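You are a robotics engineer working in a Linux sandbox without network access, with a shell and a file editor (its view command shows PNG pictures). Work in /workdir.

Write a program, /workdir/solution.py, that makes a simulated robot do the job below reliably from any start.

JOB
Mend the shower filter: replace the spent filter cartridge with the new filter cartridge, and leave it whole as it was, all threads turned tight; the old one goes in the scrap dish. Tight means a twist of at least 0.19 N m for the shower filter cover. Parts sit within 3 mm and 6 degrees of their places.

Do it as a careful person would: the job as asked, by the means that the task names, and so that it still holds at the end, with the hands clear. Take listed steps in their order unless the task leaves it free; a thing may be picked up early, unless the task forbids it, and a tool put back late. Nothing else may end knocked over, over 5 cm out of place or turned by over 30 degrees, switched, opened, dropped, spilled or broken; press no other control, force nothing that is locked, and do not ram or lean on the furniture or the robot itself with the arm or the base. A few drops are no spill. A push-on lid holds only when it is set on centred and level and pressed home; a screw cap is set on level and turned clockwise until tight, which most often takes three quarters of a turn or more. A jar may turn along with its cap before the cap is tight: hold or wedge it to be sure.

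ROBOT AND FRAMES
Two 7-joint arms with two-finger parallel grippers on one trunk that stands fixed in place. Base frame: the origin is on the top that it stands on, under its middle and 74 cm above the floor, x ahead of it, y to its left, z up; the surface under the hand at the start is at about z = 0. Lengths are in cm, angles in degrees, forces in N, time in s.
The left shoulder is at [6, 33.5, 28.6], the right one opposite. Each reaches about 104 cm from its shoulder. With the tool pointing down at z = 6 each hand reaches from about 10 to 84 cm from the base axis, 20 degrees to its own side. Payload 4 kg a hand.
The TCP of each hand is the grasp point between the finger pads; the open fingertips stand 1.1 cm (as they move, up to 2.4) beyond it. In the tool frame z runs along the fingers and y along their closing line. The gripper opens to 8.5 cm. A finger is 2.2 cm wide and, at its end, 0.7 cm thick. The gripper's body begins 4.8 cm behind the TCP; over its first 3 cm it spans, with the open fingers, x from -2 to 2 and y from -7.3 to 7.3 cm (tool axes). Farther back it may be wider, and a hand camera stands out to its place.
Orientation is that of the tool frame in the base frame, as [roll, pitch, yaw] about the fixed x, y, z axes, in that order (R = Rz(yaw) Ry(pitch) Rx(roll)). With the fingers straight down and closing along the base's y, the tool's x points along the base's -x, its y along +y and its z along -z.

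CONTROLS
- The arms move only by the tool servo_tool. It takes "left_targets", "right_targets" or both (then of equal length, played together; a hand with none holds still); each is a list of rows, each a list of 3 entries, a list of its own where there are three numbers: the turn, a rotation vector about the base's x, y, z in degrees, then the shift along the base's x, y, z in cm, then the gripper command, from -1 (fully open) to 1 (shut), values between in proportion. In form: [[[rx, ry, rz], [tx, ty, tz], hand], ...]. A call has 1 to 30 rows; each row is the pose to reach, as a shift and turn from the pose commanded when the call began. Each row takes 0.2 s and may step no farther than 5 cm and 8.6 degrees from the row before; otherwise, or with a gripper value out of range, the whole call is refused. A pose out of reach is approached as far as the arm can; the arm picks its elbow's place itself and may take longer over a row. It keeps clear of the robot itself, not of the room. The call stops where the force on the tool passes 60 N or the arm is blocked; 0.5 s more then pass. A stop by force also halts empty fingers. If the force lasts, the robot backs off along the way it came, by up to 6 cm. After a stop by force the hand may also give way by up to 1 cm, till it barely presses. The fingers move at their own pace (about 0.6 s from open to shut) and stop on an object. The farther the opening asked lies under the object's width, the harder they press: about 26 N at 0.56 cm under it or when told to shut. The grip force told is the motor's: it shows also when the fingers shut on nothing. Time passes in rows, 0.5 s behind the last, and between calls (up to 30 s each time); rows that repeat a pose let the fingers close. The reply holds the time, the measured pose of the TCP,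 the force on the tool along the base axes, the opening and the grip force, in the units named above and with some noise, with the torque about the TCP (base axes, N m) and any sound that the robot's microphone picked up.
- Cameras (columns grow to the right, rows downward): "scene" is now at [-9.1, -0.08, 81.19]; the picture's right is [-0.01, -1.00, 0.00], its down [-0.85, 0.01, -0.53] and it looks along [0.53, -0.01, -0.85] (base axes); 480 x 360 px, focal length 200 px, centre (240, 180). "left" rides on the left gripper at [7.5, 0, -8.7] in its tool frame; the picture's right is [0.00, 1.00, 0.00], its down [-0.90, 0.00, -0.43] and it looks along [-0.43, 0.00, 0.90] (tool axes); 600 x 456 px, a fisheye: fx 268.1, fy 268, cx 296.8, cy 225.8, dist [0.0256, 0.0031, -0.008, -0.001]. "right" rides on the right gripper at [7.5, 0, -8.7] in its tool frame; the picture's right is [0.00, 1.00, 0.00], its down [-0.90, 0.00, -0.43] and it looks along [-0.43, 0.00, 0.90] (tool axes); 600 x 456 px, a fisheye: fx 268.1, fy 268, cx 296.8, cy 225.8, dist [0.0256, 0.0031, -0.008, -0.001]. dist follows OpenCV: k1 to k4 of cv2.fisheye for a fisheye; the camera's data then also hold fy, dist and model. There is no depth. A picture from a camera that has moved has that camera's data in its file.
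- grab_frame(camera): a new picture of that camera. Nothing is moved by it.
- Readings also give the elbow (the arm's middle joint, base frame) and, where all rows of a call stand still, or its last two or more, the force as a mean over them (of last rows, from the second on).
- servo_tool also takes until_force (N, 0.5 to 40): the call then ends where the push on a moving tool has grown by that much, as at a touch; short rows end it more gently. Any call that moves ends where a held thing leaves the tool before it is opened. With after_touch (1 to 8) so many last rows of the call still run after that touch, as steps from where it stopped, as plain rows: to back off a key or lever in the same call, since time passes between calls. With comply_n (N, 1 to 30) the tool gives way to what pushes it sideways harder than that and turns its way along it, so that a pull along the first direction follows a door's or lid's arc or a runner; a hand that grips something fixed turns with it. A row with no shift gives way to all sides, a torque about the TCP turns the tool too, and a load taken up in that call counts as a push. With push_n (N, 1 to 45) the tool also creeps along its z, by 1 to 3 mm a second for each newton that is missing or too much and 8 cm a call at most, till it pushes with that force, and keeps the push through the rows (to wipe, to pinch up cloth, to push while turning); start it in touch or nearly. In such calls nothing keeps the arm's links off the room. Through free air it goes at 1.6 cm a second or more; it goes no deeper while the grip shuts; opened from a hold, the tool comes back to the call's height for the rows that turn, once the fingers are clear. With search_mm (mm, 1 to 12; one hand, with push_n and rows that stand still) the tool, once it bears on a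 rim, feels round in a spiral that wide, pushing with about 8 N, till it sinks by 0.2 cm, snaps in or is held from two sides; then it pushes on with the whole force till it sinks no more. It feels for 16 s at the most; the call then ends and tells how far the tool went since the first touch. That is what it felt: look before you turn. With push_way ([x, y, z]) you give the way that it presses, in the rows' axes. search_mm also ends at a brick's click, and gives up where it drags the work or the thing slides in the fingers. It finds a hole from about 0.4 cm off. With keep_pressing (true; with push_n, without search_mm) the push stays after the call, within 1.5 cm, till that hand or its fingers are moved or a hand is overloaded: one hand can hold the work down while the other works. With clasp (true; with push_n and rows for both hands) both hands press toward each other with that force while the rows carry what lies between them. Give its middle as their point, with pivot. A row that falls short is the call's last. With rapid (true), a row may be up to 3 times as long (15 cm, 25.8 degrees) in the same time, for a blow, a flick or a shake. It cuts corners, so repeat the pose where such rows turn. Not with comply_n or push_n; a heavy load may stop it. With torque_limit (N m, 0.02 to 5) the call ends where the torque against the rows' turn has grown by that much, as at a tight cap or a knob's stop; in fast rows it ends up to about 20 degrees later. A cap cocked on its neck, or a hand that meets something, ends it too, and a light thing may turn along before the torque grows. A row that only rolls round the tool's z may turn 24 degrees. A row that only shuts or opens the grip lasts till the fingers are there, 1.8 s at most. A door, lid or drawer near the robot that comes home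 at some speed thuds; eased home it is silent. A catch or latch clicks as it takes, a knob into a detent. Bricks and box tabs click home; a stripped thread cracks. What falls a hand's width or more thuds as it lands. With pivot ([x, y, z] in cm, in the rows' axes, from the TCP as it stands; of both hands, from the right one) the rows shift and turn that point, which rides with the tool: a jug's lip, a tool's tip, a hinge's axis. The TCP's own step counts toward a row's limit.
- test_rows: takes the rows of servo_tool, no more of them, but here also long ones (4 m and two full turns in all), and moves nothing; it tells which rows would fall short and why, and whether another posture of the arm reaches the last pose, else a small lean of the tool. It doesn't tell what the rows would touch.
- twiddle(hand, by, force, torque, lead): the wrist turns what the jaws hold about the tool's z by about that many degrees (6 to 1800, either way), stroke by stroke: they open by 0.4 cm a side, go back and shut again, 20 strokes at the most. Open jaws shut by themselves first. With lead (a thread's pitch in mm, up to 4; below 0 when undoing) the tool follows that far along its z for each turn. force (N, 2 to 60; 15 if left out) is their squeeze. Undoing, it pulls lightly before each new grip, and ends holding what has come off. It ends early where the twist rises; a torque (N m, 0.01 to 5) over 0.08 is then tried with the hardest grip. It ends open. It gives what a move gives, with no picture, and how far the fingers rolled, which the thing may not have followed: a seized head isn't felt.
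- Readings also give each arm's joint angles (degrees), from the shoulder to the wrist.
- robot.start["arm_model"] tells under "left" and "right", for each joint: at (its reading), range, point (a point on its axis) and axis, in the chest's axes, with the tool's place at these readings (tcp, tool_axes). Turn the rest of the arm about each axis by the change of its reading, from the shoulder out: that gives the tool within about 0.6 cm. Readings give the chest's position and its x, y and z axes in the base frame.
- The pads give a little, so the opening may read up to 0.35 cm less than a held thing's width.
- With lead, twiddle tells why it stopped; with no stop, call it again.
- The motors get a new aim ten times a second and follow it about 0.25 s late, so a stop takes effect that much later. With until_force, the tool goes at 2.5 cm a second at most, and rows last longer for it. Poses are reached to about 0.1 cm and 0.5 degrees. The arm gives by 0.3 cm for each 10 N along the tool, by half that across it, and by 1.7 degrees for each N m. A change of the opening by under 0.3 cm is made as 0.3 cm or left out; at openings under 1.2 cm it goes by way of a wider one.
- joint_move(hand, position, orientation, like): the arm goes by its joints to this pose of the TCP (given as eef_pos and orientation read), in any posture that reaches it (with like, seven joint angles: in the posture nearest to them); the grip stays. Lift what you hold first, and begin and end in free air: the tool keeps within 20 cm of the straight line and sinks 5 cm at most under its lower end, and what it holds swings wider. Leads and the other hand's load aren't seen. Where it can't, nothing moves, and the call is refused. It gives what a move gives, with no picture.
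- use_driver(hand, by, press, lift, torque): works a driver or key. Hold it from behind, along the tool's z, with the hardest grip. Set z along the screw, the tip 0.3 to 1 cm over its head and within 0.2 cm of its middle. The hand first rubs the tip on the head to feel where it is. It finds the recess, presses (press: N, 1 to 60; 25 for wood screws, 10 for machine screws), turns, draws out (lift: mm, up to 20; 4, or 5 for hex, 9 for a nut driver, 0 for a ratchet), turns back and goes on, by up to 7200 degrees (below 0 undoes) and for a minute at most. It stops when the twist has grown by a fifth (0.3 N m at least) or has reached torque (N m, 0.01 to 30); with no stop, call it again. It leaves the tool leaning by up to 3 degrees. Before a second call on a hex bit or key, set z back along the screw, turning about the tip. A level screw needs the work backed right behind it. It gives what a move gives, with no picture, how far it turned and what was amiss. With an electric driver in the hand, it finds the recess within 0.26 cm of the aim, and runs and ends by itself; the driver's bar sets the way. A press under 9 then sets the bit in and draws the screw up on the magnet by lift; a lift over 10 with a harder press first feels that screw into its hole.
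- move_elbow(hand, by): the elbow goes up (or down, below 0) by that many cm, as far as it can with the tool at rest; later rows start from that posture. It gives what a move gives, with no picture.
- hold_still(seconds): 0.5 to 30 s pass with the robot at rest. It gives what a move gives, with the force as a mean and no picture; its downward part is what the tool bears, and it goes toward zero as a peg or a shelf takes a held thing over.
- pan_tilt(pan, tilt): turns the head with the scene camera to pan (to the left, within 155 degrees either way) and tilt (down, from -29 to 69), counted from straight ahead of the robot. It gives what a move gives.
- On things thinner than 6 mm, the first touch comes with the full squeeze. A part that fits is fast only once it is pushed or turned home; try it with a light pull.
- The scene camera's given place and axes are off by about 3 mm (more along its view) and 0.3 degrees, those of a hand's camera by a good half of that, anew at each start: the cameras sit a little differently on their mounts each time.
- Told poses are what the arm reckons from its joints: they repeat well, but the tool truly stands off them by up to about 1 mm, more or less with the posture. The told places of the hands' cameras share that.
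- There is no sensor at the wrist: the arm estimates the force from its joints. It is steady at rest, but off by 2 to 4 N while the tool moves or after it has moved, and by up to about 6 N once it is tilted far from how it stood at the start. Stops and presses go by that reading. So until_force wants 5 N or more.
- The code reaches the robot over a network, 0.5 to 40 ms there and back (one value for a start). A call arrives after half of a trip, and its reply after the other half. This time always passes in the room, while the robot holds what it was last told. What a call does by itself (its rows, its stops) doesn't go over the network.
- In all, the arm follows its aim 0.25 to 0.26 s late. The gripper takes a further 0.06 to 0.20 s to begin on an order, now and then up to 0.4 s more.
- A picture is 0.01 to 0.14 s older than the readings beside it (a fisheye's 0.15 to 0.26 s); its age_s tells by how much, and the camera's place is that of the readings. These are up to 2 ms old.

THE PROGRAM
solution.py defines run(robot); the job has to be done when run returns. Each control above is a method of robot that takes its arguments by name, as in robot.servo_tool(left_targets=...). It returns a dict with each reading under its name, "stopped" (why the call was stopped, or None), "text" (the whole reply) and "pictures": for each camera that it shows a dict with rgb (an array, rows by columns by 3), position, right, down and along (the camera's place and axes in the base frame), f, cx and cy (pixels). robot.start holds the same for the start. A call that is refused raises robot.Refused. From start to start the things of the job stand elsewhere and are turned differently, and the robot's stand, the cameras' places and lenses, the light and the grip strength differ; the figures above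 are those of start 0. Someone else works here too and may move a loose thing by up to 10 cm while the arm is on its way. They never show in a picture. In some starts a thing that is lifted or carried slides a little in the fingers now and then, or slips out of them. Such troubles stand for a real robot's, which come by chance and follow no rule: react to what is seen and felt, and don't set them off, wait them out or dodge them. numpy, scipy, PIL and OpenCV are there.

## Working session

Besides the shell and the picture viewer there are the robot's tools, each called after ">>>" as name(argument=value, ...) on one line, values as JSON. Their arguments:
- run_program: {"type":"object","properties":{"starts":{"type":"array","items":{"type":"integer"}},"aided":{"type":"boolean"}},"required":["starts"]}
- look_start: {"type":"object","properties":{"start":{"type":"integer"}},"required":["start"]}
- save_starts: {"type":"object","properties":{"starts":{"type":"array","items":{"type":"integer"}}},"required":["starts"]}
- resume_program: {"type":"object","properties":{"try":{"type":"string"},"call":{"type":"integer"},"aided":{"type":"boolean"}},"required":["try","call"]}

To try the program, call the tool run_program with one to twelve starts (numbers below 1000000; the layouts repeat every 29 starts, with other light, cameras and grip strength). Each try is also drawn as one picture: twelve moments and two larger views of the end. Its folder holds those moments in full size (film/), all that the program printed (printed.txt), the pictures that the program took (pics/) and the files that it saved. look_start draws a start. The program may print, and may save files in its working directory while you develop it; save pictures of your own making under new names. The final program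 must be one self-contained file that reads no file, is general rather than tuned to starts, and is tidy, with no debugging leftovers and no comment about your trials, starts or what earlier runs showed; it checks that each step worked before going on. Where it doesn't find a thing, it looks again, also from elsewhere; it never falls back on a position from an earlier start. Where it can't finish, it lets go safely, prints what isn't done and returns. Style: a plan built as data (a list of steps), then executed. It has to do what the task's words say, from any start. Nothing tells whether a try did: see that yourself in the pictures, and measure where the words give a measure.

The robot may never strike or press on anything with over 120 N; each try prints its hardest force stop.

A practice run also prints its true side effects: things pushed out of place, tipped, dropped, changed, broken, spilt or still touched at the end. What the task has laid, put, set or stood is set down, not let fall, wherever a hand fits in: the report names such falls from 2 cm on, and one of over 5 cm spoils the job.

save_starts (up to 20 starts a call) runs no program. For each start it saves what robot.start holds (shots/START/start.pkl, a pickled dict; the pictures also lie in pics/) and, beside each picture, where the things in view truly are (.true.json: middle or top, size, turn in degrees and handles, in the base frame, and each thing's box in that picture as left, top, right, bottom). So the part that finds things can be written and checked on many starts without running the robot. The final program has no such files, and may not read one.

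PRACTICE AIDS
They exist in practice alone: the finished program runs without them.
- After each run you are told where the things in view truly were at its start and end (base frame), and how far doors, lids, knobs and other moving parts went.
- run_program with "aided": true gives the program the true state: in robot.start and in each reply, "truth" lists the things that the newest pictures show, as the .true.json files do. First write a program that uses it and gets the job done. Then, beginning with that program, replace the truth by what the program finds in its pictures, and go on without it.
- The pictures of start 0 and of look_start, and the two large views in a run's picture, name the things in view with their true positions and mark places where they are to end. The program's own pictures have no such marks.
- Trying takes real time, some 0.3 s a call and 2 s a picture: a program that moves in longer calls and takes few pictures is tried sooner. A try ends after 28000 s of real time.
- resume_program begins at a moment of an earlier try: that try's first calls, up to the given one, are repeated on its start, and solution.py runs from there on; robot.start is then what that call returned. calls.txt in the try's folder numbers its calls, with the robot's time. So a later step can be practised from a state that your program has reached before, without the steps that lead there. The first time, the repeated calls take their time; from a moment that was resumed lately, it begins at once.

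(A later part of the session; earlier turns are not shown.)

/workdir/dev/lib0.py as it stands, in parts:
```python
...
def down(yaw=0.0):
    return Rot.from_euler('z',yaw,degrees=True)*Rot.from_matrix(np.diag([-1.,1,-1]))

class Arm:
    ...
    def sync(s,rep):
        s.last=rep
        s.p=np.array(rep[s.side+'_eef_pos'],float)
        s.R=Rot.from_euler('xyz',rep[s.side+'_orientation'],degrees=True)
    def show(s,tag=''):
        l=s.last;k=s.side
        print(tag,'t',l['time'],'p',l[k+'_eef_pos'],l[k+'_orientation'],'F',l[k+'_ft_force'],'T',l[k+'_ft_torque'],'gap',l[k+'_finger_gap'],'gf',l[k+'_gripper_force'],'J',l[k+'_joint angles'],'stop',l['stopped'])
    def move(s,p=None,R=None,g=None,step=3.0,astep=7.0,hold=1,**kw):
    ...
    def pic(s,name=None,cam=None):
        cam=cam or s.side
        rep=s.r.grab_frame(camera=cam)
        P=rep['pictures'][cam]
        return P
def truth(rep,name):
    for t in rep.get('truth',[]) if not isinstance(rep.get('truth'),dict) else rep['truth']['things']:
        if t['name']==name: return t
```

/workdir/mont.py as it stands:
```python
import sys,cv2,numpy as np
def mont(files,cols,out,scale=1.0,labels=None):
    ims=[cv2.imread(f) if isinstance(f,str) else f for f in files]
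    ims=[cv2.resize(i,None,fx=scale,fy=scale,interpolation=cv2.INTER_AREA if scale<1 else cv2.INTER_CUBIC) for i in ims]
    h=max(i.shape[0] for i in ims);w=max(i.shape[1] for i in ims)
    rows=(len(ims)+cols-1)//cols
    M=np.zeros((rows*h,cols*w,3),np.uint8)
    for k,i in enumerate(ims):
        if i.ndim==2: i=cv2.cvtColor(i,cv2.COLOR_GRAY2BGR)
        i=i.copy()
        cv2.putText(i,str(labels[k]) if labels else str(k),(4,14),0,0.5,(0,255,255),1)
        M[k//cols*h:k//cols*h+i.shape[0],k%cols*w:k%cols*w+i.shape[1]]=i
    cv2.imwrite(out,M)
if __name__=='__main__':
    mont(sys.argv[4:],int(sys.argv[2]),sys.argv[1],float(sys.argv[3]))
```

>>> run_program(starts=[6], aided=true)

```text
start 6: the program ran to its end; ended at 28 s after 26 calls; force stops 0; side effects: none; picture: runs/003_start6/film.png
truly, at the start (base frame, cm): new filter cartridge middle [21.1, 0.8, 2.9], turned -18.0 degrees; shower filter cover middle [20.1, 19.0, 6.8], turned -90.0 degrees; scrap top [20.7, -23.0, 1.3], turned -90.0 degrees; shower filter leaflet middle [48.2, -5.9, 13.3], turned -90.0 degrees; shower filter work board middle [22.5, 1.0, 0.9], turned -90.0 degrees; shower filter base middle [20.1, 19.0, 4.8], turned -90.0 degrees; scrap dish middle [20.7, -23.0, 2.2], turned -90.0 degrees
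truly, at the end (base frame, cm): new filter cartridge middle [21.1, 0.8, 2.9], turned -18.0 degrees; shower filter cover middle [20.1, 19.0, 6.8], turned -90.0 degrees; scrap top [20.7, -23.0, 1.3], turned -90.0 degrees; shower filter base middle [20.1, 19.0, 4.8], turned -90.0 degrees; scrap dish middle [20.7, -23.0, 2.2], turned -90.0 degrees; shower filter leaflet middle [48.2, -5.9, 13.3], turned -90.0 degrees; shower filter work board middle [22.5, 1.0, 0.9], turned -90.0 degrees

left_ft_torque: [0.02, 0.0, 0.01]
left_finger_gap: 8.51
left_gripper_force: 0.0
left_joint angles: [31.4, 15.3, 65.3, 102.6, -14.6, 71.6, -142.1]
left_elbow: [16.39, 27.72, 69.0]
right_eef_pos: [36.98, -0.96, 34.04]
right_orientation: [-180.0, 0.0, 179.8]
right_ft_force: [0.0, 0.1, -0.2]
right_ft_torque: [0.11, -0.02, -0.06]
right_finger_gap: 8.51
right_gripper_force: 0.0
right_joint angles: [45.8, 18.5, 0.0, 77.9, 0.0, 83.6, 134.0]
right_elbow: [15.7, -23.79, 68.5]
right joints allow a turn about the tool's z of: [360.0, -50.0]
chest position: [-0.02, 0.0, 28.58]
chest axes: [[1.0, 0.0, 0.0], [0.0, 1.0, 0.0], [0.0, 0.0, 1.0]]
head pan, tilt: [-2.6, 67.4]
 t 3.1 p [31.99, -4.94, 27.97] [-179.9, 34.9, -180.0] F [1.8, -0.3, 1.1] T [-0.03, 0.08, -0.04] gap 8.51 gf 0.0 J [67.2, 4.3, -6.6, 118.8, 43.0, 54.7, 81.4] stop None
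 t 5.1 p [40.99, -17.97, 22.98] [-179.9, 34.8, -180.0] F [0.8, 1.4, 0.3] T [-0.14, 0.04, -0.07] gap 8.51 gf 0.1 J [48.5, 0.8, 7.9, 134.2, 53.4, 27.5, 94.8] stop None
 t 6.4 p [40.97, -9.93, 23.02] [-179.8, 34.8, -179.9] F [1.1, -0.9, 1.2] T [0.17, 0.03, 0.08] gap 8.51 gf 0.0 J [54.8, 8.4, 2.0, 125.3, 51.7, 35.1, 86.7] stop None
 t 7.8 p [40.94, -1.94, 23.02] [-179.8, 34.8, -179.9] F [1.5, -0.7, 1.7] T [0.19, 0.14, -0.14] gap 8.51 gf 0.1 J [61.6, 16.3, 1.1, 114.5, 48.2, 41.5, 84.5] stop None
 t 9.1 p [40.96, 6.02, 23.02] [-179.8, 34.8, -179.9] F [0.6, -0.1, 0.9] T [0.04, -0.06, 0.05] gap 8.51 gf 0.1 J [64.8, 24.4, -1.6, 101.7, 45.5, 48.5, 84.4] stop None
 t 10.6 p [34.01, 5.99, 14.0] [-179.8, 34.9, -179.9] F [1.5, 1.1, 1.1] T [-0.01, 0.12, -0.05] gap 8.51 gf 0.1 J [76.9, 31.0, 2.5, 112.5, 54.8, 40.8, 61.1] stop None
 t 12.1 p [34.01, -5.0, 13.99] [-180.0, 34.9, 180.0] F [2.3, 2.0, 0.5] T [-0.08, 0.02, -0.48] gap 8.51 gf 0.0 J [75.5, 22.1, 7.5, 131.6, 68.8, 31.8, 49.3] stop None
 t 14.6 p [33.99, -14.22, 14.03] [-179.9, 34.8, -179.9] F [0.8, 1.2, 0.6] T [0.02, 0.02, -0.07] gap 8.51 gf 0.1 J [44.7, 16.9, -19.8, 144.9, 88.7, 36.2, 34.7] stop None
 t 23.2 p [23.94, 19.02, 28.03] [180.0, 0.0, 180.0] F [1.5, 1.9, 0.1] T [-0.28, 0.28, 0.0] gap 8.51 gf 0.1 J [109.7, 47.3, 133.4, 121.2, -32.4, 94.7, -148.3] stop None
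 t 24.7 p [22.0, 19.01, 17.95] [-179.9, -0.1, 180.0] F [0.9, 0.0, 1.9] T [0.11, 0.05, -0.06] gap 8.51 gf 0.1 J [107.6, 52.8, 124.7, 137.2, -41.4, 82.3, -141.8] stop None
 t 25.8 p [20.91, 19.08, 14.01] [180.0, -0.1, 180.0] F [1.8, 0.1, 1.0] T [0.11, 0.31, 0.07] gap 8.51 gf 0.0 J [106.2, 55.0, 119.5, 143.2, -46.9, 77.5, -138.5] stop None
```

```bash
cd /workdir; ls runs/003_start6 runs/003_start6/pics; head -c 3500 runs/003_start6/printed.txt; cat runs/003_start6/calls.txt
```

```text
runs/003_start6:
calls.txt
film
film.png
pics
printed.txt
solution.py

runs/003_start6/pics:
000_left.json
000_left.png
000_right.json
000_right.png
000_scene.json
000_scene.png
003_right.json
003_right.png
006_right.json
006_right.png
008_right.json
008_right.png
010_right.json
010_right.png
012_right.json
012_right.png
015_right.json
015_right.png
017_right.json
017_right.png
019_right.json
019_right.png
025_left.json
025_left.png
027_left.json
027_left.png
029_left.json
029_left.png
[{'name': 'new filter cartridge', 'centre': [21.1, 0.8, 2.9], 'size': [4.2, 4.2, 4.0], 'yaw': -18.0, 'tilt': 0, 'foot_top_z': [0.9, 4.9]}, {'name': 'shower filter cover', 'centre': [20.1, 19.0, 6.8], 'size': [5.8, 5.8, 8.2], 'yaw': -90.0, 'tilt': 0, 'foot_top_z': [2.7, 10.9]}, {'name': 'scrap', 'top': [20.7, -23.0, 1.3], 'size': [10.4, 8.4], 'yaw': -90.0}, {'name': 'shower filter leaflet', 'centre': [48.2, -5.9, 13.3], 'size': [42.0, 19.3, 26.5], 'yaw': -90.0, 'tilt': 0, 'foot_top_z': [0.0, 26.5]}, {'name': 'shower filter work board', 'centre': [22.5, 1.0, 0.9], 'size': [84.0, 14.0, 1.8], 'yaw': -90.0, 'tilt': 0, 'foot_top_z': [0.0, 1.8]}, {'name': 'shower filter base', 'centre': [20.1, 19.0, 4.8], 'size': [6.0, 6.0, 7.8], 'yaw': -90.0, 'tilt': 0, 'foot_top_z': [0.9, 8.7]}, {'name': 'scrap dish', 'centre': [20.7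, -23.0, 2.2], 'size': [11.0, 9.0, 2.5], 'yaw': -90.0, 'tilt': 0, 'foot_top_z': [0.9, 3.4]}]
dict_keys(['stopped', 'text', 'time', 'left_eef_pos', 'left_orientation', 'left_ft_force', 'left_ft_torque', 'left_finger_gap', 'left_gripper_force', 'left_joint angles', 'left_elbow', 'right_eef_pos', 'right_orientation', 'right_ft_force', 'right_ft_torque', 'right_finger_gap', 'right_gripper_force', 'right_joint angles', 'right_elbow', "right joints allow a turn about the tool's z of", 'chest position', 'chest axes', 'head pan, tilt', 'truth', 'pictures']) dict_keys([])
time: 1.1
left_eef_pos: [40.28, 45.41, 27.94]
left_orientation: [-179.9, -0.1, 179.9]
left_ft_force: [0.0, -0.2, -0.1]
left_ft_torque: [0.02, 0.0, 0.01]
left_finger_gap: 8.51
left_gripper_force: 0.0
left_joint angles: [31.4, 15.3, 65.3, 102.6, -14.6, 71.6, -142.1]
left_elbow: [16.39, 27.72, 69.0]
right_eef_pos: [36.98, -0.96, 34.04]
right_orientation: [-180.0, 0.0, 179.8]
right_ft_force: [0.0, 0.1, -0.2]
right_ft_torque: [0.11, -0.02, -0.06]
right_finger_gap: 8.51
right_gripper_force: 0.0
right_joint angles: [45.8, 18.5, 0.0, 77.9, 0.0, 83.6, 134.0]
right_elbow: [15.7, -23.79, 68.5]
right joints allow a turn about the tool's z of: [360.0, -50.0]
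chest position: [-0.02, 0.0, 28.58]
chest axes: [[1.0, 0.0, 0.0], [0.0, 1.0, 0.0], [0.0, 0.0, 1.0]]
head pan, tilt: [-2.6, 67.4]
 t 3.1 p [31.99, -4.94, 27.97] [-179.9, 34.9, -180.0] F [1.8, -0.3, 1.1] T [-0.03, 0.08, -0.04] gap 8.51 gf 0.0 J [67.2, 4.3, -6.6, 118.8, 43.0, 54.7, 81.4] stop None
 t 5.1 p [40.99, -17.97, 22.98] [-179.9, 34.8, -180.0] F [0.8, 1.4, 0.3] T [-0.14, 0.04, -0.07] gap 8.51 gf 0.1 J [48.5, 0.8, 7.9, 134.2, 53.4, 27.5, 94.8] stop None
 t 6.4 p [40.97, -9.93, 23.02] [-179.8, 34.8, -179.9] F [1.1, -0.9, 1.2] T [0.17, 0.03, 0.08] gap 8.51 gf 0.0 J [54.8, 8.4, 2.0, 125.3, 51.7, 35.1, 86.7] stop None
 t 7.8 p [40.94, -1.94, 23.02] [-179.8, 34.8, -179.9] F [1.5, -0.7, 1.7] T [0.19, 0.14, -0.14] gap 8.51 gf 0.1 J [61.6, 16.3, 1.1, 114.5, 48.2, 41.5, 84.5] stop None
 t 9.1 p [40.96, 6.02, 23.02] [-179.8, 34.8, -179.9] F [0.6, -0.1, 0.9] T [0.04, -0.06, 0.05] gap 8.51 gf 0.1 J [64.8, 24.4, -1.6, 101.7, 45.5, 48.5, 84.4] stop None
 t 10.6 p [34.01, 5.99, 14.0] [-179.8, 34.9, -179.9] F [1.5, 1.1, 1.1] T [-0.01, 0.12, -0.05] gap 8.51 gf 0.1 J [76.9, 31.0, 2.5, 112.5, 54.8, 40.8, 61.1] stop None
 t 12.1 p [34.01, -5.0, 13.99] [-180.0, 34.9, 180.0] F [2.3, 2.0, 0.5] T [-0.08, 0.02, -0.48] gap 8.51 gf 0.0 J [75.5, 22.1, 7.5, 131.6, 68.8, 31.8, 49.3] stop None
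 t 14.6 p [33.99, -14.22, 14.03] [-179.9, 34.8, -179.9] F [0.8, 1.2, 0.6] T [0.02, 0.02, -0.07] gap 8.51 gf 0.1 J [44.7, 16.9, -19.8, 144.9, 88.7, 36.2, 34.7] stop N1 1.1 s servo_tool
2 3.1 s servo_tool
3 3.1 s grab_frame
4 5.1 s servo_tool
5 5.1 s grab_frame
6 6.4 s servo_tool
7 6.5 s grab_frame
8 7.8 s servo_tool
9 7.8 s grab_frame
10 9.1 s servo_tool
11 9.1 s grab_frame
12 10.6 s servo_tool
13 10.6 s grab_frame
14 12.1 s servo_tool
15 12.1 s grab_frame
16 14.6 s servo_tool
17 14.6 s grab_frame
18 17.3 s servo_tool
19 19.4 s servo_tool
20 23.2 s servo_tool
21 23.2 s grab_frame
22 24.7 s servo_tool
23 24.7 s grab_frame
24 25.8 s servo_tool
25 25.8 s grab_frame
26 28.2 s servo_tool
```

```bash
cd /workdir; python3 -c "
from mont import mont
import cv2,glob
F=sorted(glob.glob('runs/003_start6/pics/*_right.png'))[1:]
I=[cv2.rotate(cv2.imread(f),cv2.ROTATE_180) for f in F]
mont(I[:6],3,'v/a.png',1.05)
F=sorted(glob.glob('runs/003_start6/pics/*_left.png'))[1:]
mont(I[6:]+[cv2.imread(f) for f in F],3,'v/b.png',1.05)
"
```

```text
(no output)
```

View /workdir/v/a.png

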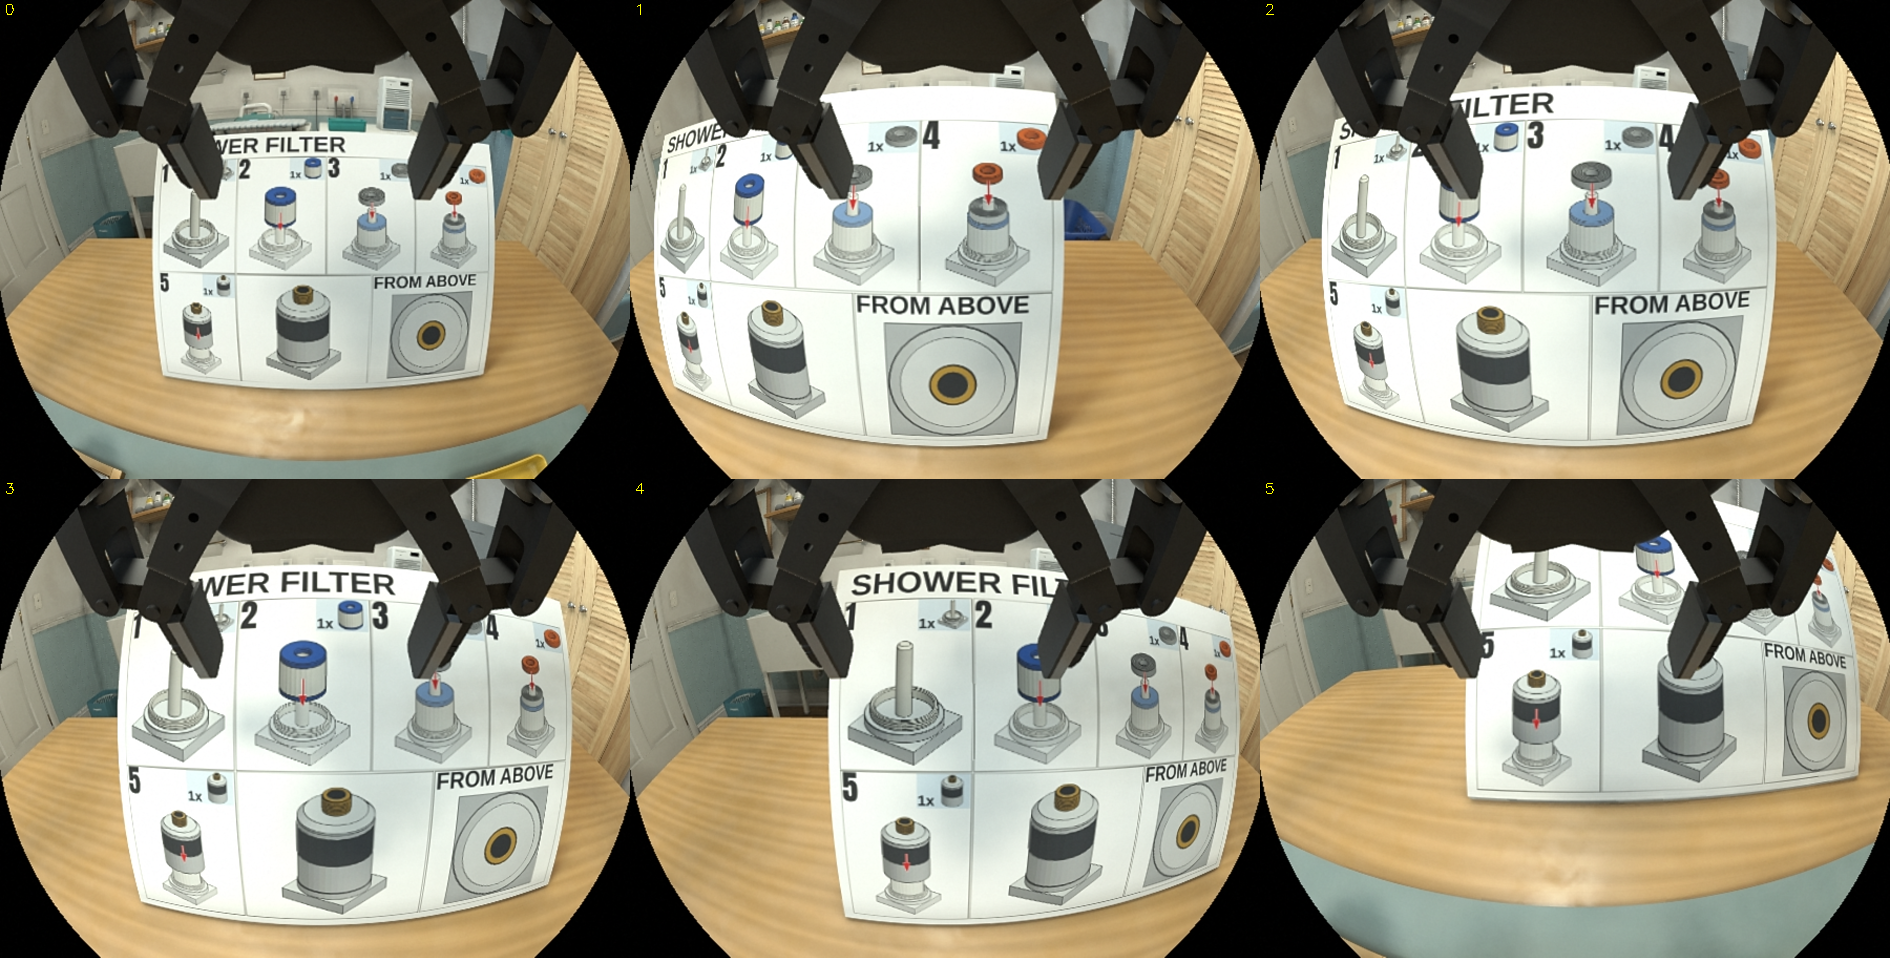

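View /workdir/v/b.png

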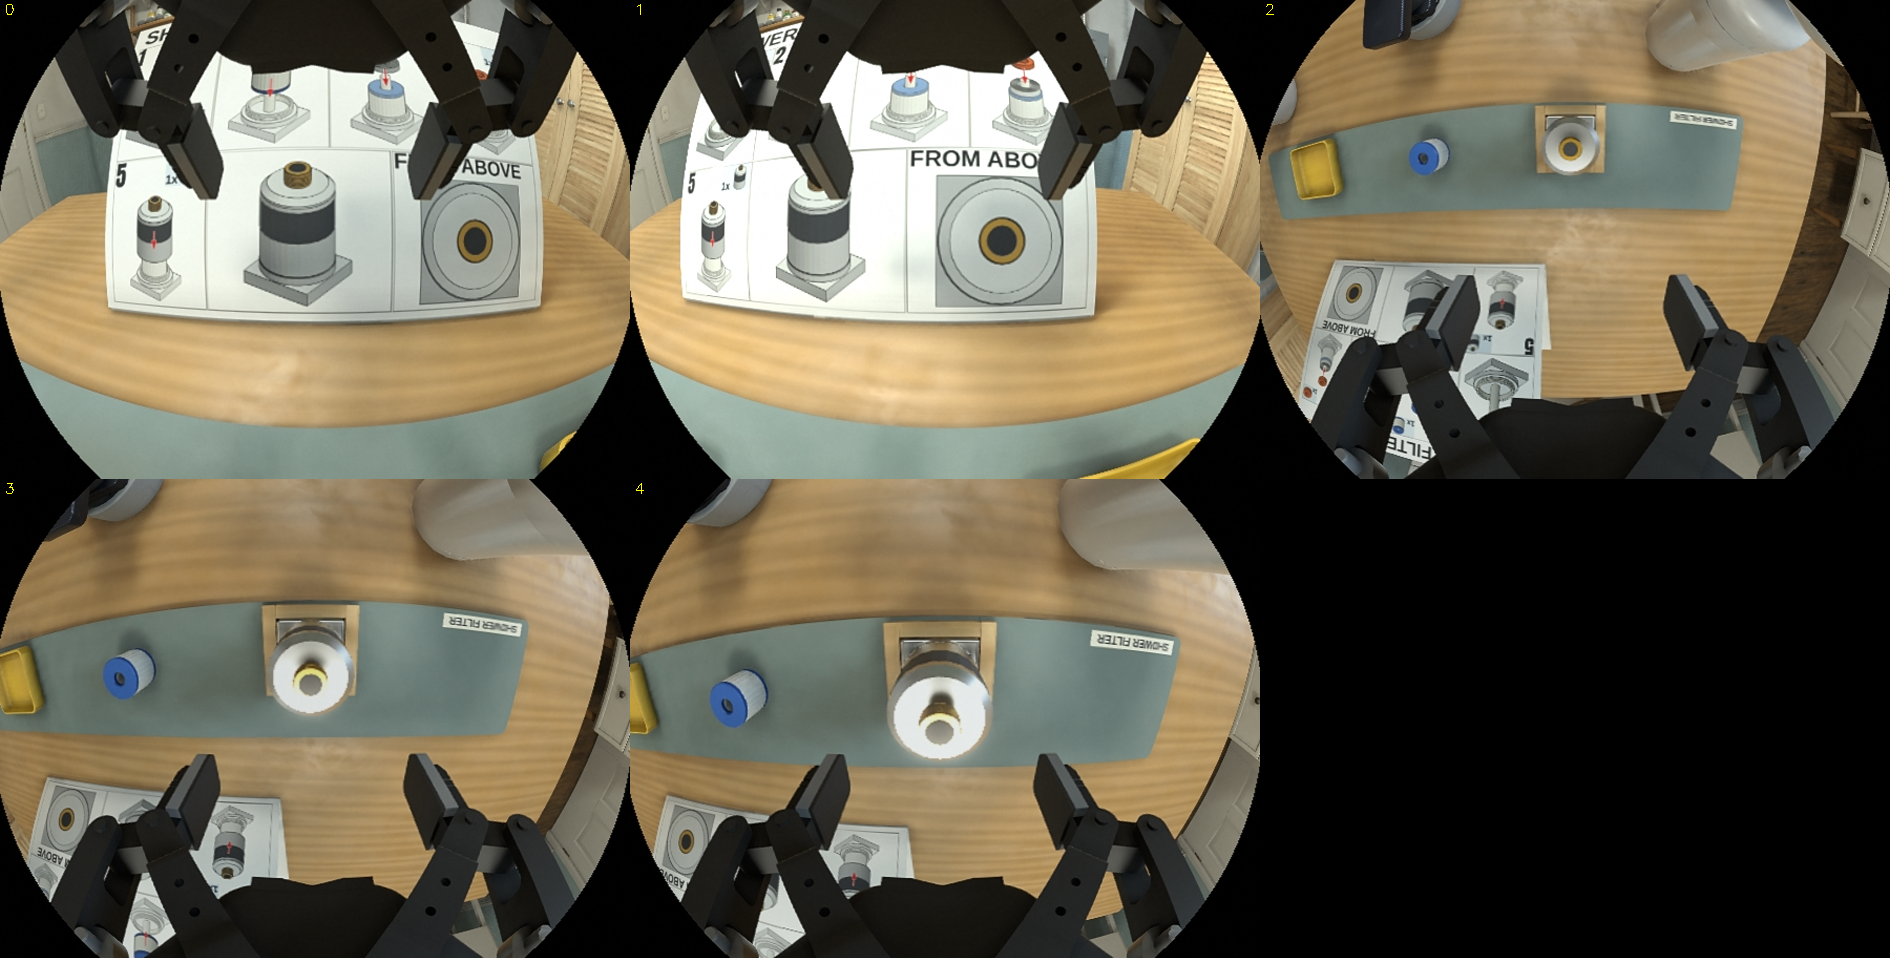

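```bash
cd /workdir; cat > dev/e2.py <<'E'
def tr(rep):
    for t in rep['truth']:
        if 'leaflet' in t['name'] or 'board' in t['name'] or 'scrap' in t['name']: continue
        print('     ',t)
def run(robot):
    A=Arm(robot,'right')
    b=np.array(truth(robot.start,'shower filter base')['centre'])
    A.move([b[0],b[1],26]); A.show(); A.pic()
    A.move([b[0],b[1],16]); A.show(); A.pic()
    # side views
    pit=Rot.from_euler('y',-35,degrees=True)
    A.move([b[0],b[1]-8,16],down(90)); A.show(); A.pic()
    A.move([b[0],b[1]-9,8],down(90)*Rot.from_euler('y',30,degrees=True)); A.show(); A.pic()
    A.move([b[0],b[1]-8,16],down(90));
    A.move([b[0],b[1],16],down(0)); A.show()
    A.move([b[0],b[1],7.3]); A.show(); A.pic()
    rep=A.move(g=1,hold=4); A.show('grip'); A.pic(); print(rep['text'])
    for k in range(6):
        rep=A.move(R=down(15*(k+1)),astep=5); A.show('turn')
    tr(robot.grab_frame(camera='right'))
    rep=A.move(g=-0.7,hold=3); A.show('open')
    A.move(R=down(0),astep=20)
    for k in range(4):
        rep=robot.twiddle(hand='right',by=-180,force=25,lead=-2); A.sync(rep); print(rep['text']); 
        tr(robot.grab_frame(camera='right'))
        if rep['right_gripper_force']>5: break
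E
cat dev/lib0.py dev/e2.py > solution.py
```

```text
(no output)
```

>>> run_program(starts=[5], aided=true)

```text
start 5: the program ran to its end; ended at 96 s after 31 calls; force stops 0; side effects: none; picture: runs/004_start5/film.png
truly, at the start (base frame, cm): new filter cartridge middle [35.2, -3.1, 2.9], turned 161.0 degrees; shower filter cover middle [39.9, -19.0, 6.8], turned 90.0 degrees; scrap top [39.3, 23.0, 1.3], turned 90.0 degrees; scrap dish middle [39.3, 23.0, 2.2], turned 90.0 degrees; shower filter work board middle [37.5, -1.0, 0.9], turned 90.0 degrees; shower filter leaflet middle [16.0, 3.9, 13.3], turned 91.0 degrees; shower filter base middle [39.9, -19.0, 4.8], turned 90.0 degrees
truly, at the end (base frame, cm): new filter cartridge middle [35.2, -3.1, 2.9], turned 161.0 degrees; shower filter cover middle [39.9, -19.0, 7.3], turned -179.0 degrees; scrap top [39.3, 23.0, 1.3], turned 90.0 degrees; shower filter base middle [39.9, -19.0, 4.8], turned 91.0 degrees; shower filter work board middle [37.5, -1.0, 0.9], turned 90.0 degrees; scrap dish middle [39.3, 23.0, 2.2], turned 90.0 degrees; shower filter leaflet middle [16.0, 3.9, 13.3], turned 91.0 degrees
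: [44.75, 10.39, 25.65]
left_orientation: [-180.0, 0.0, 180.0]
left_ft_force: [0.2, 0.0, 0.4]
left_mean force: [0.22, 0.06, 0.3]
left_ft_torque: [-0.02, 0.02, -0.02]
left_finger_gap: 8.5
left_gripper_force: 0.1
left_joint angles: [9.7, 24.6, -30.2, 88.4, 12.8, 70.4, 138.1]
left_elbow: [23.1, 30.72, 67.01]
right_eef_pos: [39.96, -19.06, 7.56]
right_orientation: [180.0, -0.1, -179.7]
right_ft_force: [-2.6, 0.0, 0.3]
right_mean force: [-2.53, 0.08, 0.38]
right_ft_torque: [0.07, -0.33, -0.23]
right_finger_gap: 7.21
right_gripper_force: 0.0
right_joint angles: [-2.5, 34.1, -34.2, 118.8, 32.0, 36.4, 126.7]
right_elbow: [29.31, -34.72, 63.61]
chest position: [-0.0, -0.0, 28.59]
chest axes: [[1.0, 0.0, 0.0], [0.0, 1.0, 0.0], [0.0, 0.0, 1.0]]
head pan, tilt: [5.7, 58.8]
fingers rolled: -180.0
strokes: 2
      {'name': 'new filter cartridge', 'centre': [35.2, -3.1, 2.9], 'size': [4.2, 4.2, 4.0], 'yaw': 161.0, 'tilt': 0, 'foot_top_z': [0.9, 4.9]}
      {'name': 'shower filter cover', 'centre': [39.9, -19.0, 7.2], 'size': [5.8, 5.8, 8.2], 'yaw': 1.0, 'tilt': 0, 'foot_top_z': [3.1, 11.3]}
      {'name': 'shower filter base', 'centre': [39.9, -19.0, 4.8], 'size': [6.0, 6.0, 7.8], 'yaw': 91.0, 'tilt': 0, 'foot_top_z': [0.9, 8.7]}
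time: 96.3
left_eef_pos: [44.75, 10.38, 25.65]
left_orientation: [-180.0, 0.0, 180.0]
left_ft_force: [0.1, -0.1, 0.3]
left_mean force: [0.24, 0.01, 0.37]
left_ft_torque: [-0.03, 0.0, -0.02]
left_finger_gap: 8.5
left_gripper_force: 0.0
left_joint angles: [9.7, 24.6, -30.2, 88.4, 12.8, 70.4, 138.1]
left_elbow: [23.1, 30.72, 67.01]
right_eef_pos: [39.93, -19.07, 7.65]
right_orientation: [-179.9, -0.1, -179.8]
right_ft_force: [-2.0, -0.6, -0.3]
right_mean force: [-2.06, -0.5, -0.42]
right_ft_torque: [0.28, -0.18, -0.16]
right_finger_gap: 7.24
right_gripper_force: 0.1
right_joint angles: [-5.0, 35.2, -38.2, 118.6, 35.5, 38.1, 123.1]
right_elbow: [29.8, -35.81, 63.19]
chest position: [-0.0, -0.0, 28.59]
chest axes: [[1.0, 0.0, 0.0], [0.0, 1.0, 0.0], [0.0, 0.0, 1.0]]
head pan, tilt: [5.7, 58.8]
fingers rolled: -180.0
strokes: 2
      {'name': 'new filter cartridge', 'centre': [35.2, -3.1, 2.9], 'size': [4.2, 4.2, 4.0], 'yaw': 161.0, 'tilt': 0, 'foot_top_z': [0.9, 4.9]}
      {'name': 'shower filter cover', 'centre': [39.9, -19.0, 7.3], 'size': [5.8, 5.8, 8.2], 'yaw': -179.0, 'tilt': 0, 'foot_top_z': [3.2, 11.4]}
      {'name': 'shower filter base', 'centre': [39.9, -19.0, 4.8], 'size': [6.0, 6.0, 7.8], 'yaw': 91.0, 'tilt': 0, 'foot_top_z': [0.9, 8.7]}
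```

```bash
cd /workdir; grep -v '^left_\|^chest\|^head\|elbow' runs/004_start5/printed.txt | cut -c1-250; cat runs/004_start5/calls.txt; python3 -c "
from mont import mont
import cv2,glob
F=sorted(glob.glob('runs/004_start5/pics/*_right.png'))[1:]
print(F)
mont(F[:9],3,'v/a.png',1.05)
"
```

```text
 t 2.5 p [39.94, -18.94, 26.0] [180.0, 0.2, 179.8] F [0.6, -1.9, 1.3] T [0.52, 0.06, -0.1] gap 8.5 gf 0.0 J [81.0, 26.5, 84.0, 105.0, -27.6, 73.7, -169.7] stop None
 t 4.1 p [39.96, -18.98, 15.98] [179.9, 0.1, 179.8] F [-0.2, -0.3, 0.2] T [0.12, -0.03, 0.09] gap 8.5 gf 0.1 J [74.2, 38.3, 79.5, 115.7, -42.9, 63.7, -155.4] stop None
 t 7.4 p [39.92, -27.05, 16.01] [-179.9, 0.1, -89.9] F [0.1, 0.1, 0.6] T [0.29, 0.2, -0.18] gap 8.5 gf 0.0 J [51.2, 22.0, 54.4, 119.3, -23.6, 49.9, -73.1] stop None
 t 9.2 p [39.92, -27.99, 8.02] [-179.9, -30.0, -89.8] F [0.7, -0.5, 1.3] T [0.44, 0.15, -0.04] gap 8.5 gf 0.1 J [69.3, 49.3, 58.9, 117.4, -17.5, 43.8, -94.0] stop None
 t 14.2 p [39.94, -18.95, 15.99] [-179.7, 0.1, -180.0] F [-2.1, -0.3, -0.3] T [0.4, -0.26, -0.07] gap 8.5 gf 0.0 J [74.2, 37.9, 78.8, 115.5, -42.1, 63.2, -156.2] stop None
 t 15.6 p [39.88, -19.02, 7.31] [-179.7, 0.0, -179.9] F [1.8, 1.0, 0.6] T [0.09, 0.16, -0.14] gap 8.5 gf 0.0 J [66.4, 45.5, 66.9, 121.5, -55.1, 52.6, -146.5] stop None
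grip t 17.5 p [39.88, -19.04, 7.34] [-179.7, 0.1, -180.0] F [1.5, -1.2, 2.8] T [-0.02, 0.24, -0.09] gap 5.81 gf 25.9 J [66.4, 45.4, 66.9, 121.5, -55.1, 52.6, -146.5] stop None
time: 17.5
right_eef_pos: [39.88, -19.04, 7.34]
right_orientation: [-179.7, 0.1, -180.0]
right_ft_force: [1.5, -1.2, 2.8]
right_mean force: [1.59, -0.41, 1.95]
right_ft_torque: [-0.02, 0.24, -0.09]
right_finger_gap: 5.81
right_gripper_force: 25.9
right_joint angles: [66.4, 45.4, 66.9, 121.5, -55.1, 52.6, -146.5]
right joints allow a turn about the tool's z of: [40.0, -360.0]
turn t 19.1 p [39.88, -19.05, 7.35] [-179.7, 0.1, -165.6] F [-0.4, -1.7, 2.4] T [-0.1, 0.05, -0.25] gap 5.81 gf 25.9 J [64.8, 43.3, 63.6, 121.5, -52.9, 49.9, -134.4] stop None
turn t 20.4 p [39.89, -19.07, 7.35] [-179.7, 0.1, -150.2] F [-0.6, -2.9, 4.4] T [0.03, 0.02, -0.16] gap 5.81 gf 25.5 J [63.4, 41.6, 60.7, 121.6, -51.1, 47.7, -120.9] stop None
turn t 21.7 p [39.87, -19.05, 7.36] [-179.7, 0.1, -135.0] F [-2.5, -3.0, 5.0] T [0.37, -0.28, -0.05] gap 5.81 gf 25.4 J [61.4, 39.6, 56.8, 121.6, -48.4, 45.2, -108.4] stop None
turn t 23.0 p [39.91, -19.06, 7.36] [-179.6, 0.0, -120.3] F [-2.8, -3.7, 3.7] T [0.23, -0.21, -0.05] gap 5.81 gf 25.9 J [59.2, 37.9, 53.0, 121.5, -45.5, 42.9, -96.7] stop None
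turn t 24.5 p [39.95, -19.04, 7.39] [-179.9, -0.2, -105.3] F [-3.8, -4.4, 2.6] T [0.24, -0.51, -0.04] gap 5.81 gf 25.5 J [56.7, 36.4, 48.9, 121.1, -42.1, 41.3, -85.1] stop None
turn t 25.9 p [39.96, -19.03, 7.39] [-179.7, -0.3, -89.9] F [-3.0, -3.6, 3.0] T [0.08, -0.34, 0.03] gap 5.81 gf 25.7 J [54.2, 34.8, 44.6, 121.1, -38.8, 39.1, -73.1] stop None
      {'name': 'new filter cartridge', 'centre': [35.2, -3.1, 2.9], 'size': [4.2, 4.2, 4.0], 'yaw': 161.0, 'tilt': 0, 'foot_top_z': [0.9, 4.9]}
      {'name': 'shower filter cover', 'centre': [39.9, -18.9, 6.9], 'size': [5.8, 5.8, 8.2], 'yaw': -180.0, 'tilt': 0, 'foot_top_z': [2.8, 11.0]}
      {'name': 'shower filter base', 'centre': [39.9, -18.9, 4.8], 'size': [6.0, 6.0, 7.8], 'yaw': 90.0, 'tilt': 0, 'foot_top_z': [0.9, 8.7]}
open t 28.0 p [40.0, -19.03, 7.38] [-179.8, -0.2, -89.9] F [-1.5, -0.3, 0.5] T [0.14, -0.3, 0.01] gap 7.24 gf 0.0 J [54.0, 34.8, 44.5, 121.1, -38.9, 39.1, -73.0] stop None
time: 42.1
right_eef_pos: [40.0, -18.97, 7.35]
right_orientation: [179.9, 0.0, 0.1]
right_ft_force: [-1.9, -0.9, 1.7]
right_mean force: [-1.95, -1.02, 1.68]
right_ft_torque: [0.35, -0.29, -0.13]
right_finger_gap: 7.21
right_gripper_force: 0.0
right_joint angles: [48.7, 32.8, 36.6, 120.7, -32.5, 36.6, 10.5]
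fingers rolled: -180.0
strokes: 2
      {'name': 'new filter cartridge', 'centre': [35.2, -3.1, 2.9], 'size': [4.2, 4.2, 4.0], 'yaw': 161.0, 'tilt': 0, 'foot_top_z': [0.9, 4.9]}
      {'name': 'shower filter cover', 'centre': [39.9, -19.0, 7.0], 'size': [5.8, 5.8, 8.2], 'yaw': 0.0, 'tilt': 0, 'foot_top_z': [2.9, 11.1]}
      {'name': 'shower filter base', 'centre': [39.9, -19.0, 4.8], 'size': [6.0, 6.0, 7.8], 'yaw': 90.0, 'tilt': 0, 'foot_top_z': [0.9, 8.7]}
time: 54.1
right_eef_pos: [39.9, -19.02, 7.48]
right_orientation: [-180.0, 0.1, -179.9]
right_ft_force: [-1.6, 0.5, 1.4]
right_mean force: [-1.53, 0.39, 1.46]
right_ft_torque: [0.23, -0.27, -0.05]
right_finger_gap: 7.21
right_gripper_force: 0.0
right_joint angles: [8.3, 30.8, -19.0, 119.4, 18.1, 32.4, 140.0]
fingers rolled: -180.0
strokes: 2
      {'name': 'new filter cartridge', 'centre': [35.2, -3.1, 2.9], 'size': [4.2, 4.2, 4.0], 'yaw': 161.0, 'tilt': 0, 'foot_top_z': [0.9, 4.9]}
      {'name': 'shower filter cover', 'centre': [39.9, -19.0, 7.1], 'size': [5.8, 5.8, 8.2], 'yaw': -180.0, 'tilt': 0, 'foot_top_z': [3.0, 11.2]}
      {'name': 'shower filter base', 'centre': [39.9, -19.0, 4.8], 'size': [6.0, 6.0, 7.8], 'yaw': 91.0, 'tilt': 0, 'foot_top_z': [0.9, 8.7]}
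time: 75.2
right_eef_pos: [39.96, -19.06, 7.56]
right_orientation: [180.0, -0.1, -179.7]
right_ft_force: [-2.6, 0.0, 0.3]
right_mean force: [-2.53, 0.08, 0.38]
right_ft_torque: [0.07, -0.33, -0.23]
right_finger_gap: 7.21
right_gripper_force: 0.0
right_joint angles: [-2.5, 34.1, -34.2, 118.8, 32.0, 36.4, 126.7]
fingers rolled: -180.0
strokes: 2
      {'name': 'new filter cartridge', 'centre': [35.2, -3.1, 2.9], 'size': [4.2, 4.2, 4.0], 'yaw': 161.0, 'tilt': 0, 'foot_top_z': [0.9, 4.9]}
      {'name': 'shower filter cover', 'centre': [39.9, -19.0, 7.2], 'size': [5.8, 5.8, 8.2], 'yaw': 1.0, 'tilt': 0, 'foot_top_z': [3.1, 11.3]}
      {'name': 'shower filter base', 'centre': [39.9, -19.0, 4.8], 'size': [6.0, 6.0, 7.8], 'yaw': 91.0, 'tilt': 0, 'foot_top_z': [0.9, 8.7]}
time: 96.3
right_eef_pos: [39.93, -19.07, 7.65]
right_orientation: [-179.9, -0.1, -179.8]
right_ft_force: [-2.0, -0.6, -0.3]
right_mean force: [-2.06, -0.5, -0.42]
right_ft_torque: [0.28, -0.18, -0.16]
right_finger_gap: 7.24
right_gripper_force: 0.1
right_joint angles: [-5.0, 35.2, -38.2, 118.6, 35.5, 38.1, 123.1]
fingers rolled: -180.0
strokes: 2
      {'name': 'new filter cartridge', 'centre': [35.2, -3.1, 2.9], 'size': [4.2, 4.2, 4.0], 'yaw': 161.0, 'tilt': 0, 'foot_top_z': [0.9, 4.9]}
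      {'name': 'shower filter cover', 'centre': [39.9, -19.0, 7.3], 'size': [5.8, 5.8, 8.2], 'yaw': -179.0, 'tilt': 0, 'foot_top_z': [3.2, 11.4]}
      {'name': 'shower filter base', 'centre': [39.9, -19.0, 4.8], 'size': [6.0, 6.0, 7.8], 'yaw': 91.0, 'tilt': 0, 'foot_top_z': [0.9, 8.7]}
1 2.5 s servo_tool
2 2.5 s grab_frame
3 4.1 s servo_tool
4 4.1 s grab_frame
5 7.4 s servo_tool
6 7.5 s grab_frame
7 9.2 s servo_tool
8 9.2 s grab_frame
9 10.9 s servo_tool
10 14.2 s servo_tool
11 15.6 s servo_tool
12 15.6 s grab_frame
13 17.5 s servo_tool
14 17.5 s grab_frame
15 19.1 s servo_tool
16 20.4 s servo_tool
17 21.7 s servo_tool
18 23.0 s servo_tool
19 24.5 s servo_tool
20 25.9 s servo_tool
21 25.9 s grab_frame
22 28.0 s servo_tool
23 30.0 s servo_tool
24 42.1 s twiddle
25 42.1 s grab_frame
26 54.1 s twiddle
27 54.1 s grab_frame
28 75.2 s twiddle
29 75.2 s grab_frame
30 96.3 s twiddle
31 96.3 s grab_frame
['runs/004_start5/pics/002_right.png', 'runs/004_start5/pics/004_right.png', 'runs/004_start5/pics/007_right.png', 'runs/004_start5/pics/009_right.png', 'runs/004_start5/pics/014_right.png', 'runs/004_start5/pics/016_right.png', 'runs/004_start5/pics/025_right.png', 'runs/004_start5/pics/030_right.png', 'runs/004_start5/pics/033_right.png', 'runs/004_start5/pics/036_right.png', 'runs/004_start5/pics/039_right.png']
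```

View /workdir/v/a.png

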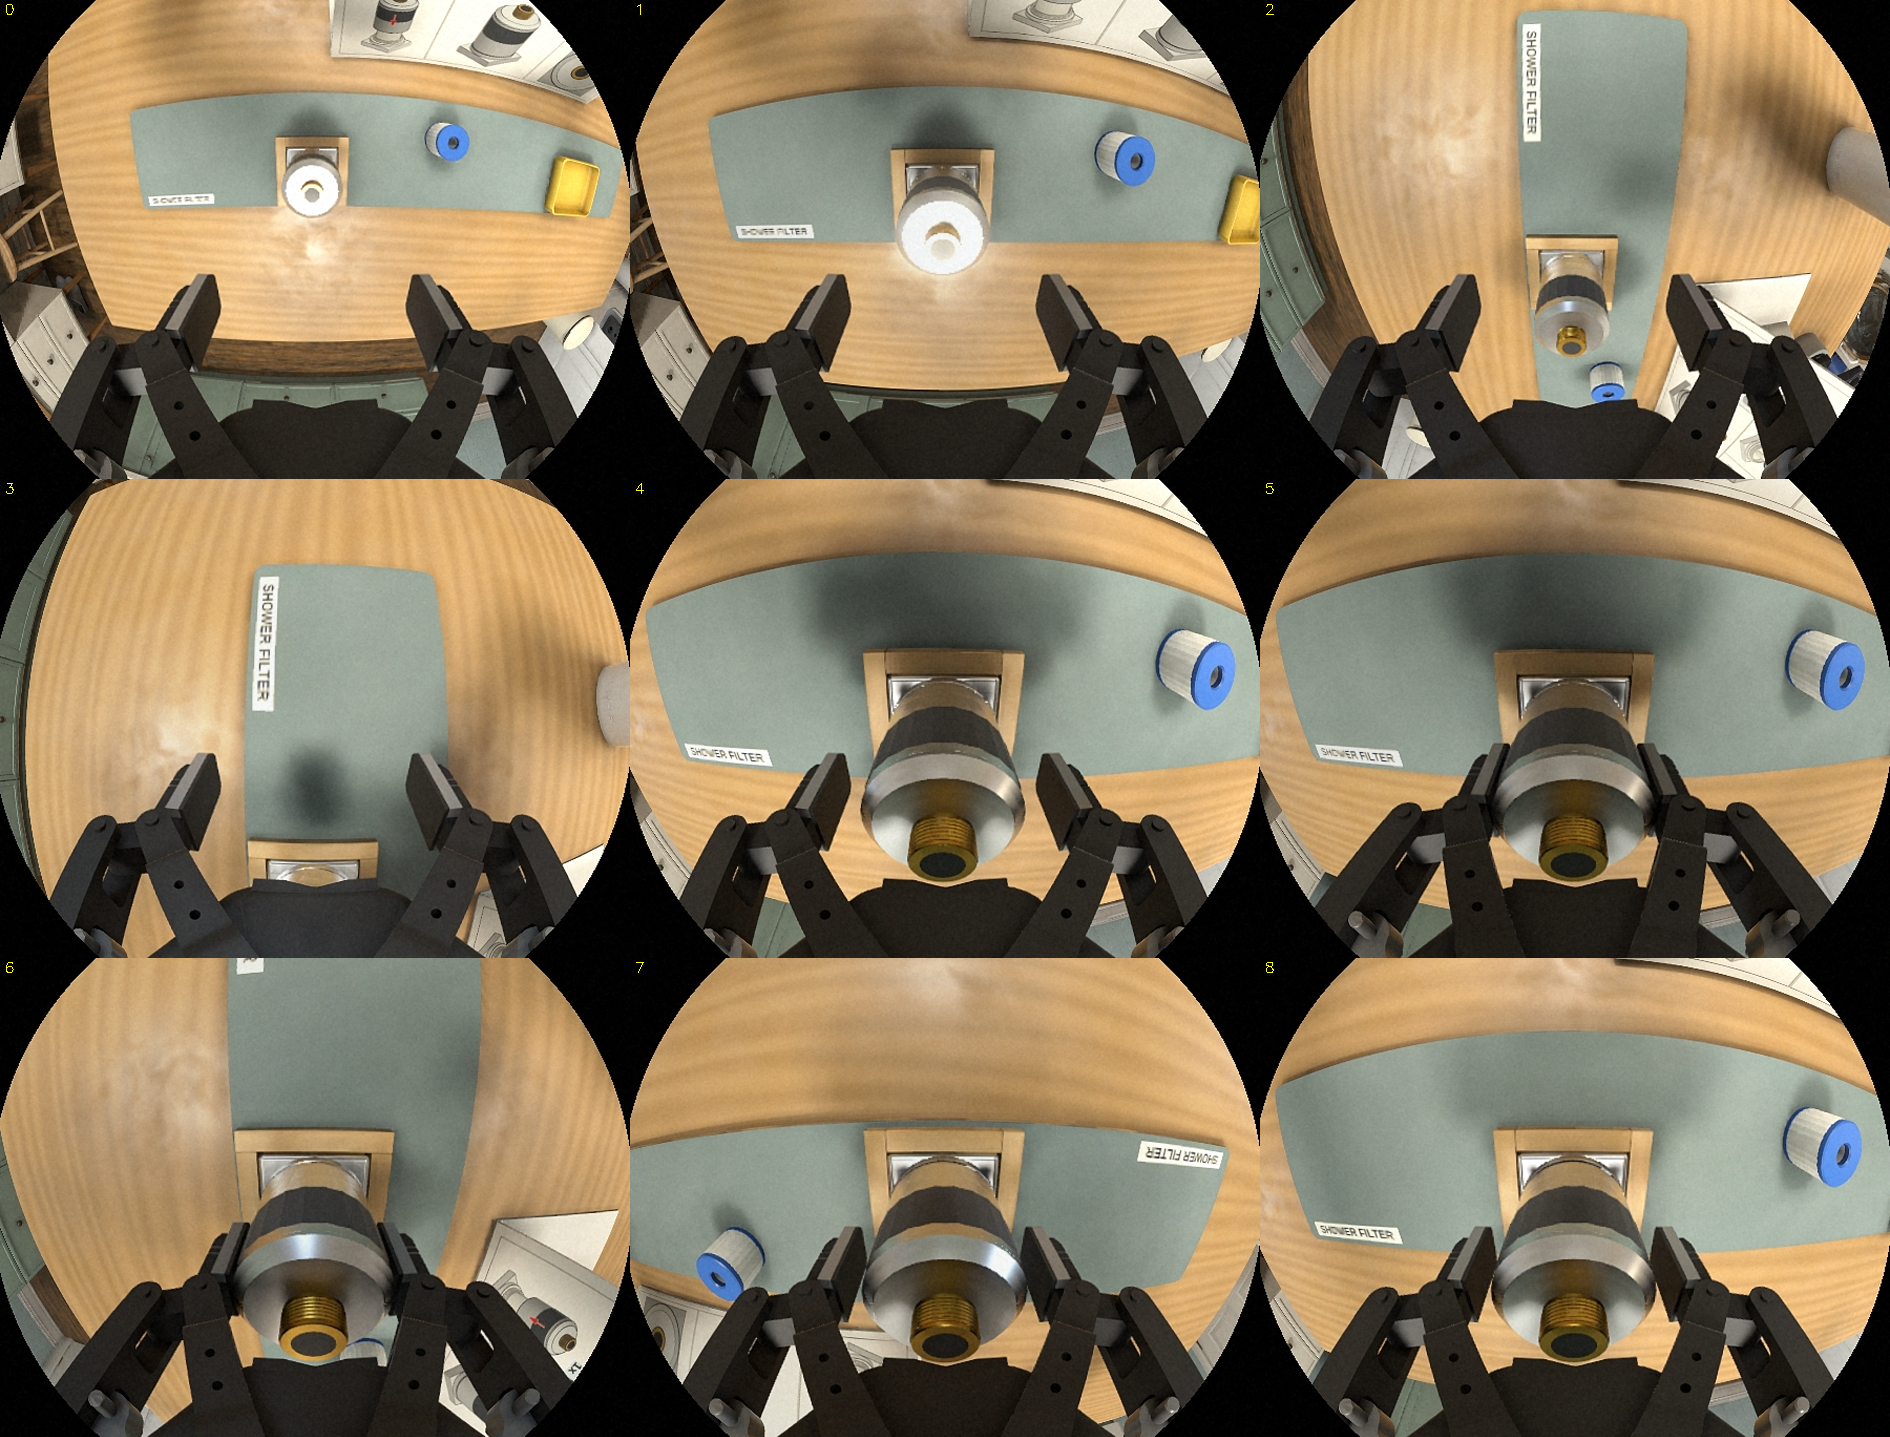

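```bash
cd /workdir; cat >> dev/lib0.py <<'E'
def tr(rep):
    for t in rep['truth']:
        if 'leaflet' in t['name'] or 'board' in t['name'] or 'scrap' in t['name']: continue
        print('     ',t['name'],t['centre'],t['size'],'yaw',t['yaw'],'tilt',t['tilt'],t['foot_top_z'])
def extra(rep):
    L=rep['text'].split('\n')
    return [l for l in L if not l.startswith(('left_','right_','chest','head','time'))]
E
cat > dev/e3.py <<'E'
def run(robot):
    A=Arm(robot,'right'); A.g=-0.7
    b=np.array([39.9,-19.0])
    for k in range(8):
        rep=robot.twiddle(hand='right',by=-120,force=25,lead=-2); A.sync(rep); A.show('tw'); print(extra(rep)); 
        tr(robot.grab_frame(camera='right'))
        if rep['right_gripper_force']>5: break
    else: return
    A.g=1
    for dz in (0.3,0.5,1,2,5):
        A.move(A.p+[0,0,dz],step=0.5,hold=3); A.show('lift'); tr(robot.grab_frame(camera='right'))
    A.move([b[0],b[1],A.p[2]],down(0),astep=8)
    A.move([38,-33,A.p[2]]); A.show(); A.pic()
    A.move([38,-33,6.5]); 
    A.move([38,-33,4.5],until_force=6,step=0.3); A.show('touch')
    A.move(g=-1,hold=3); A.show()
    A.move([38,-33,16]);  tr(robot.grab_frame(camera='right'))
    for p in ([0,0,16],[0,0,12],[-4,0,12],[-6,0,8],[5,0,12]):
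        A.move(np.r_[b,0]+p);  tr(robot.grab_frame(camera='right'))
E
cat dev/lib0.py dev/e3.py > solution.py
```

```text
(no output)
```

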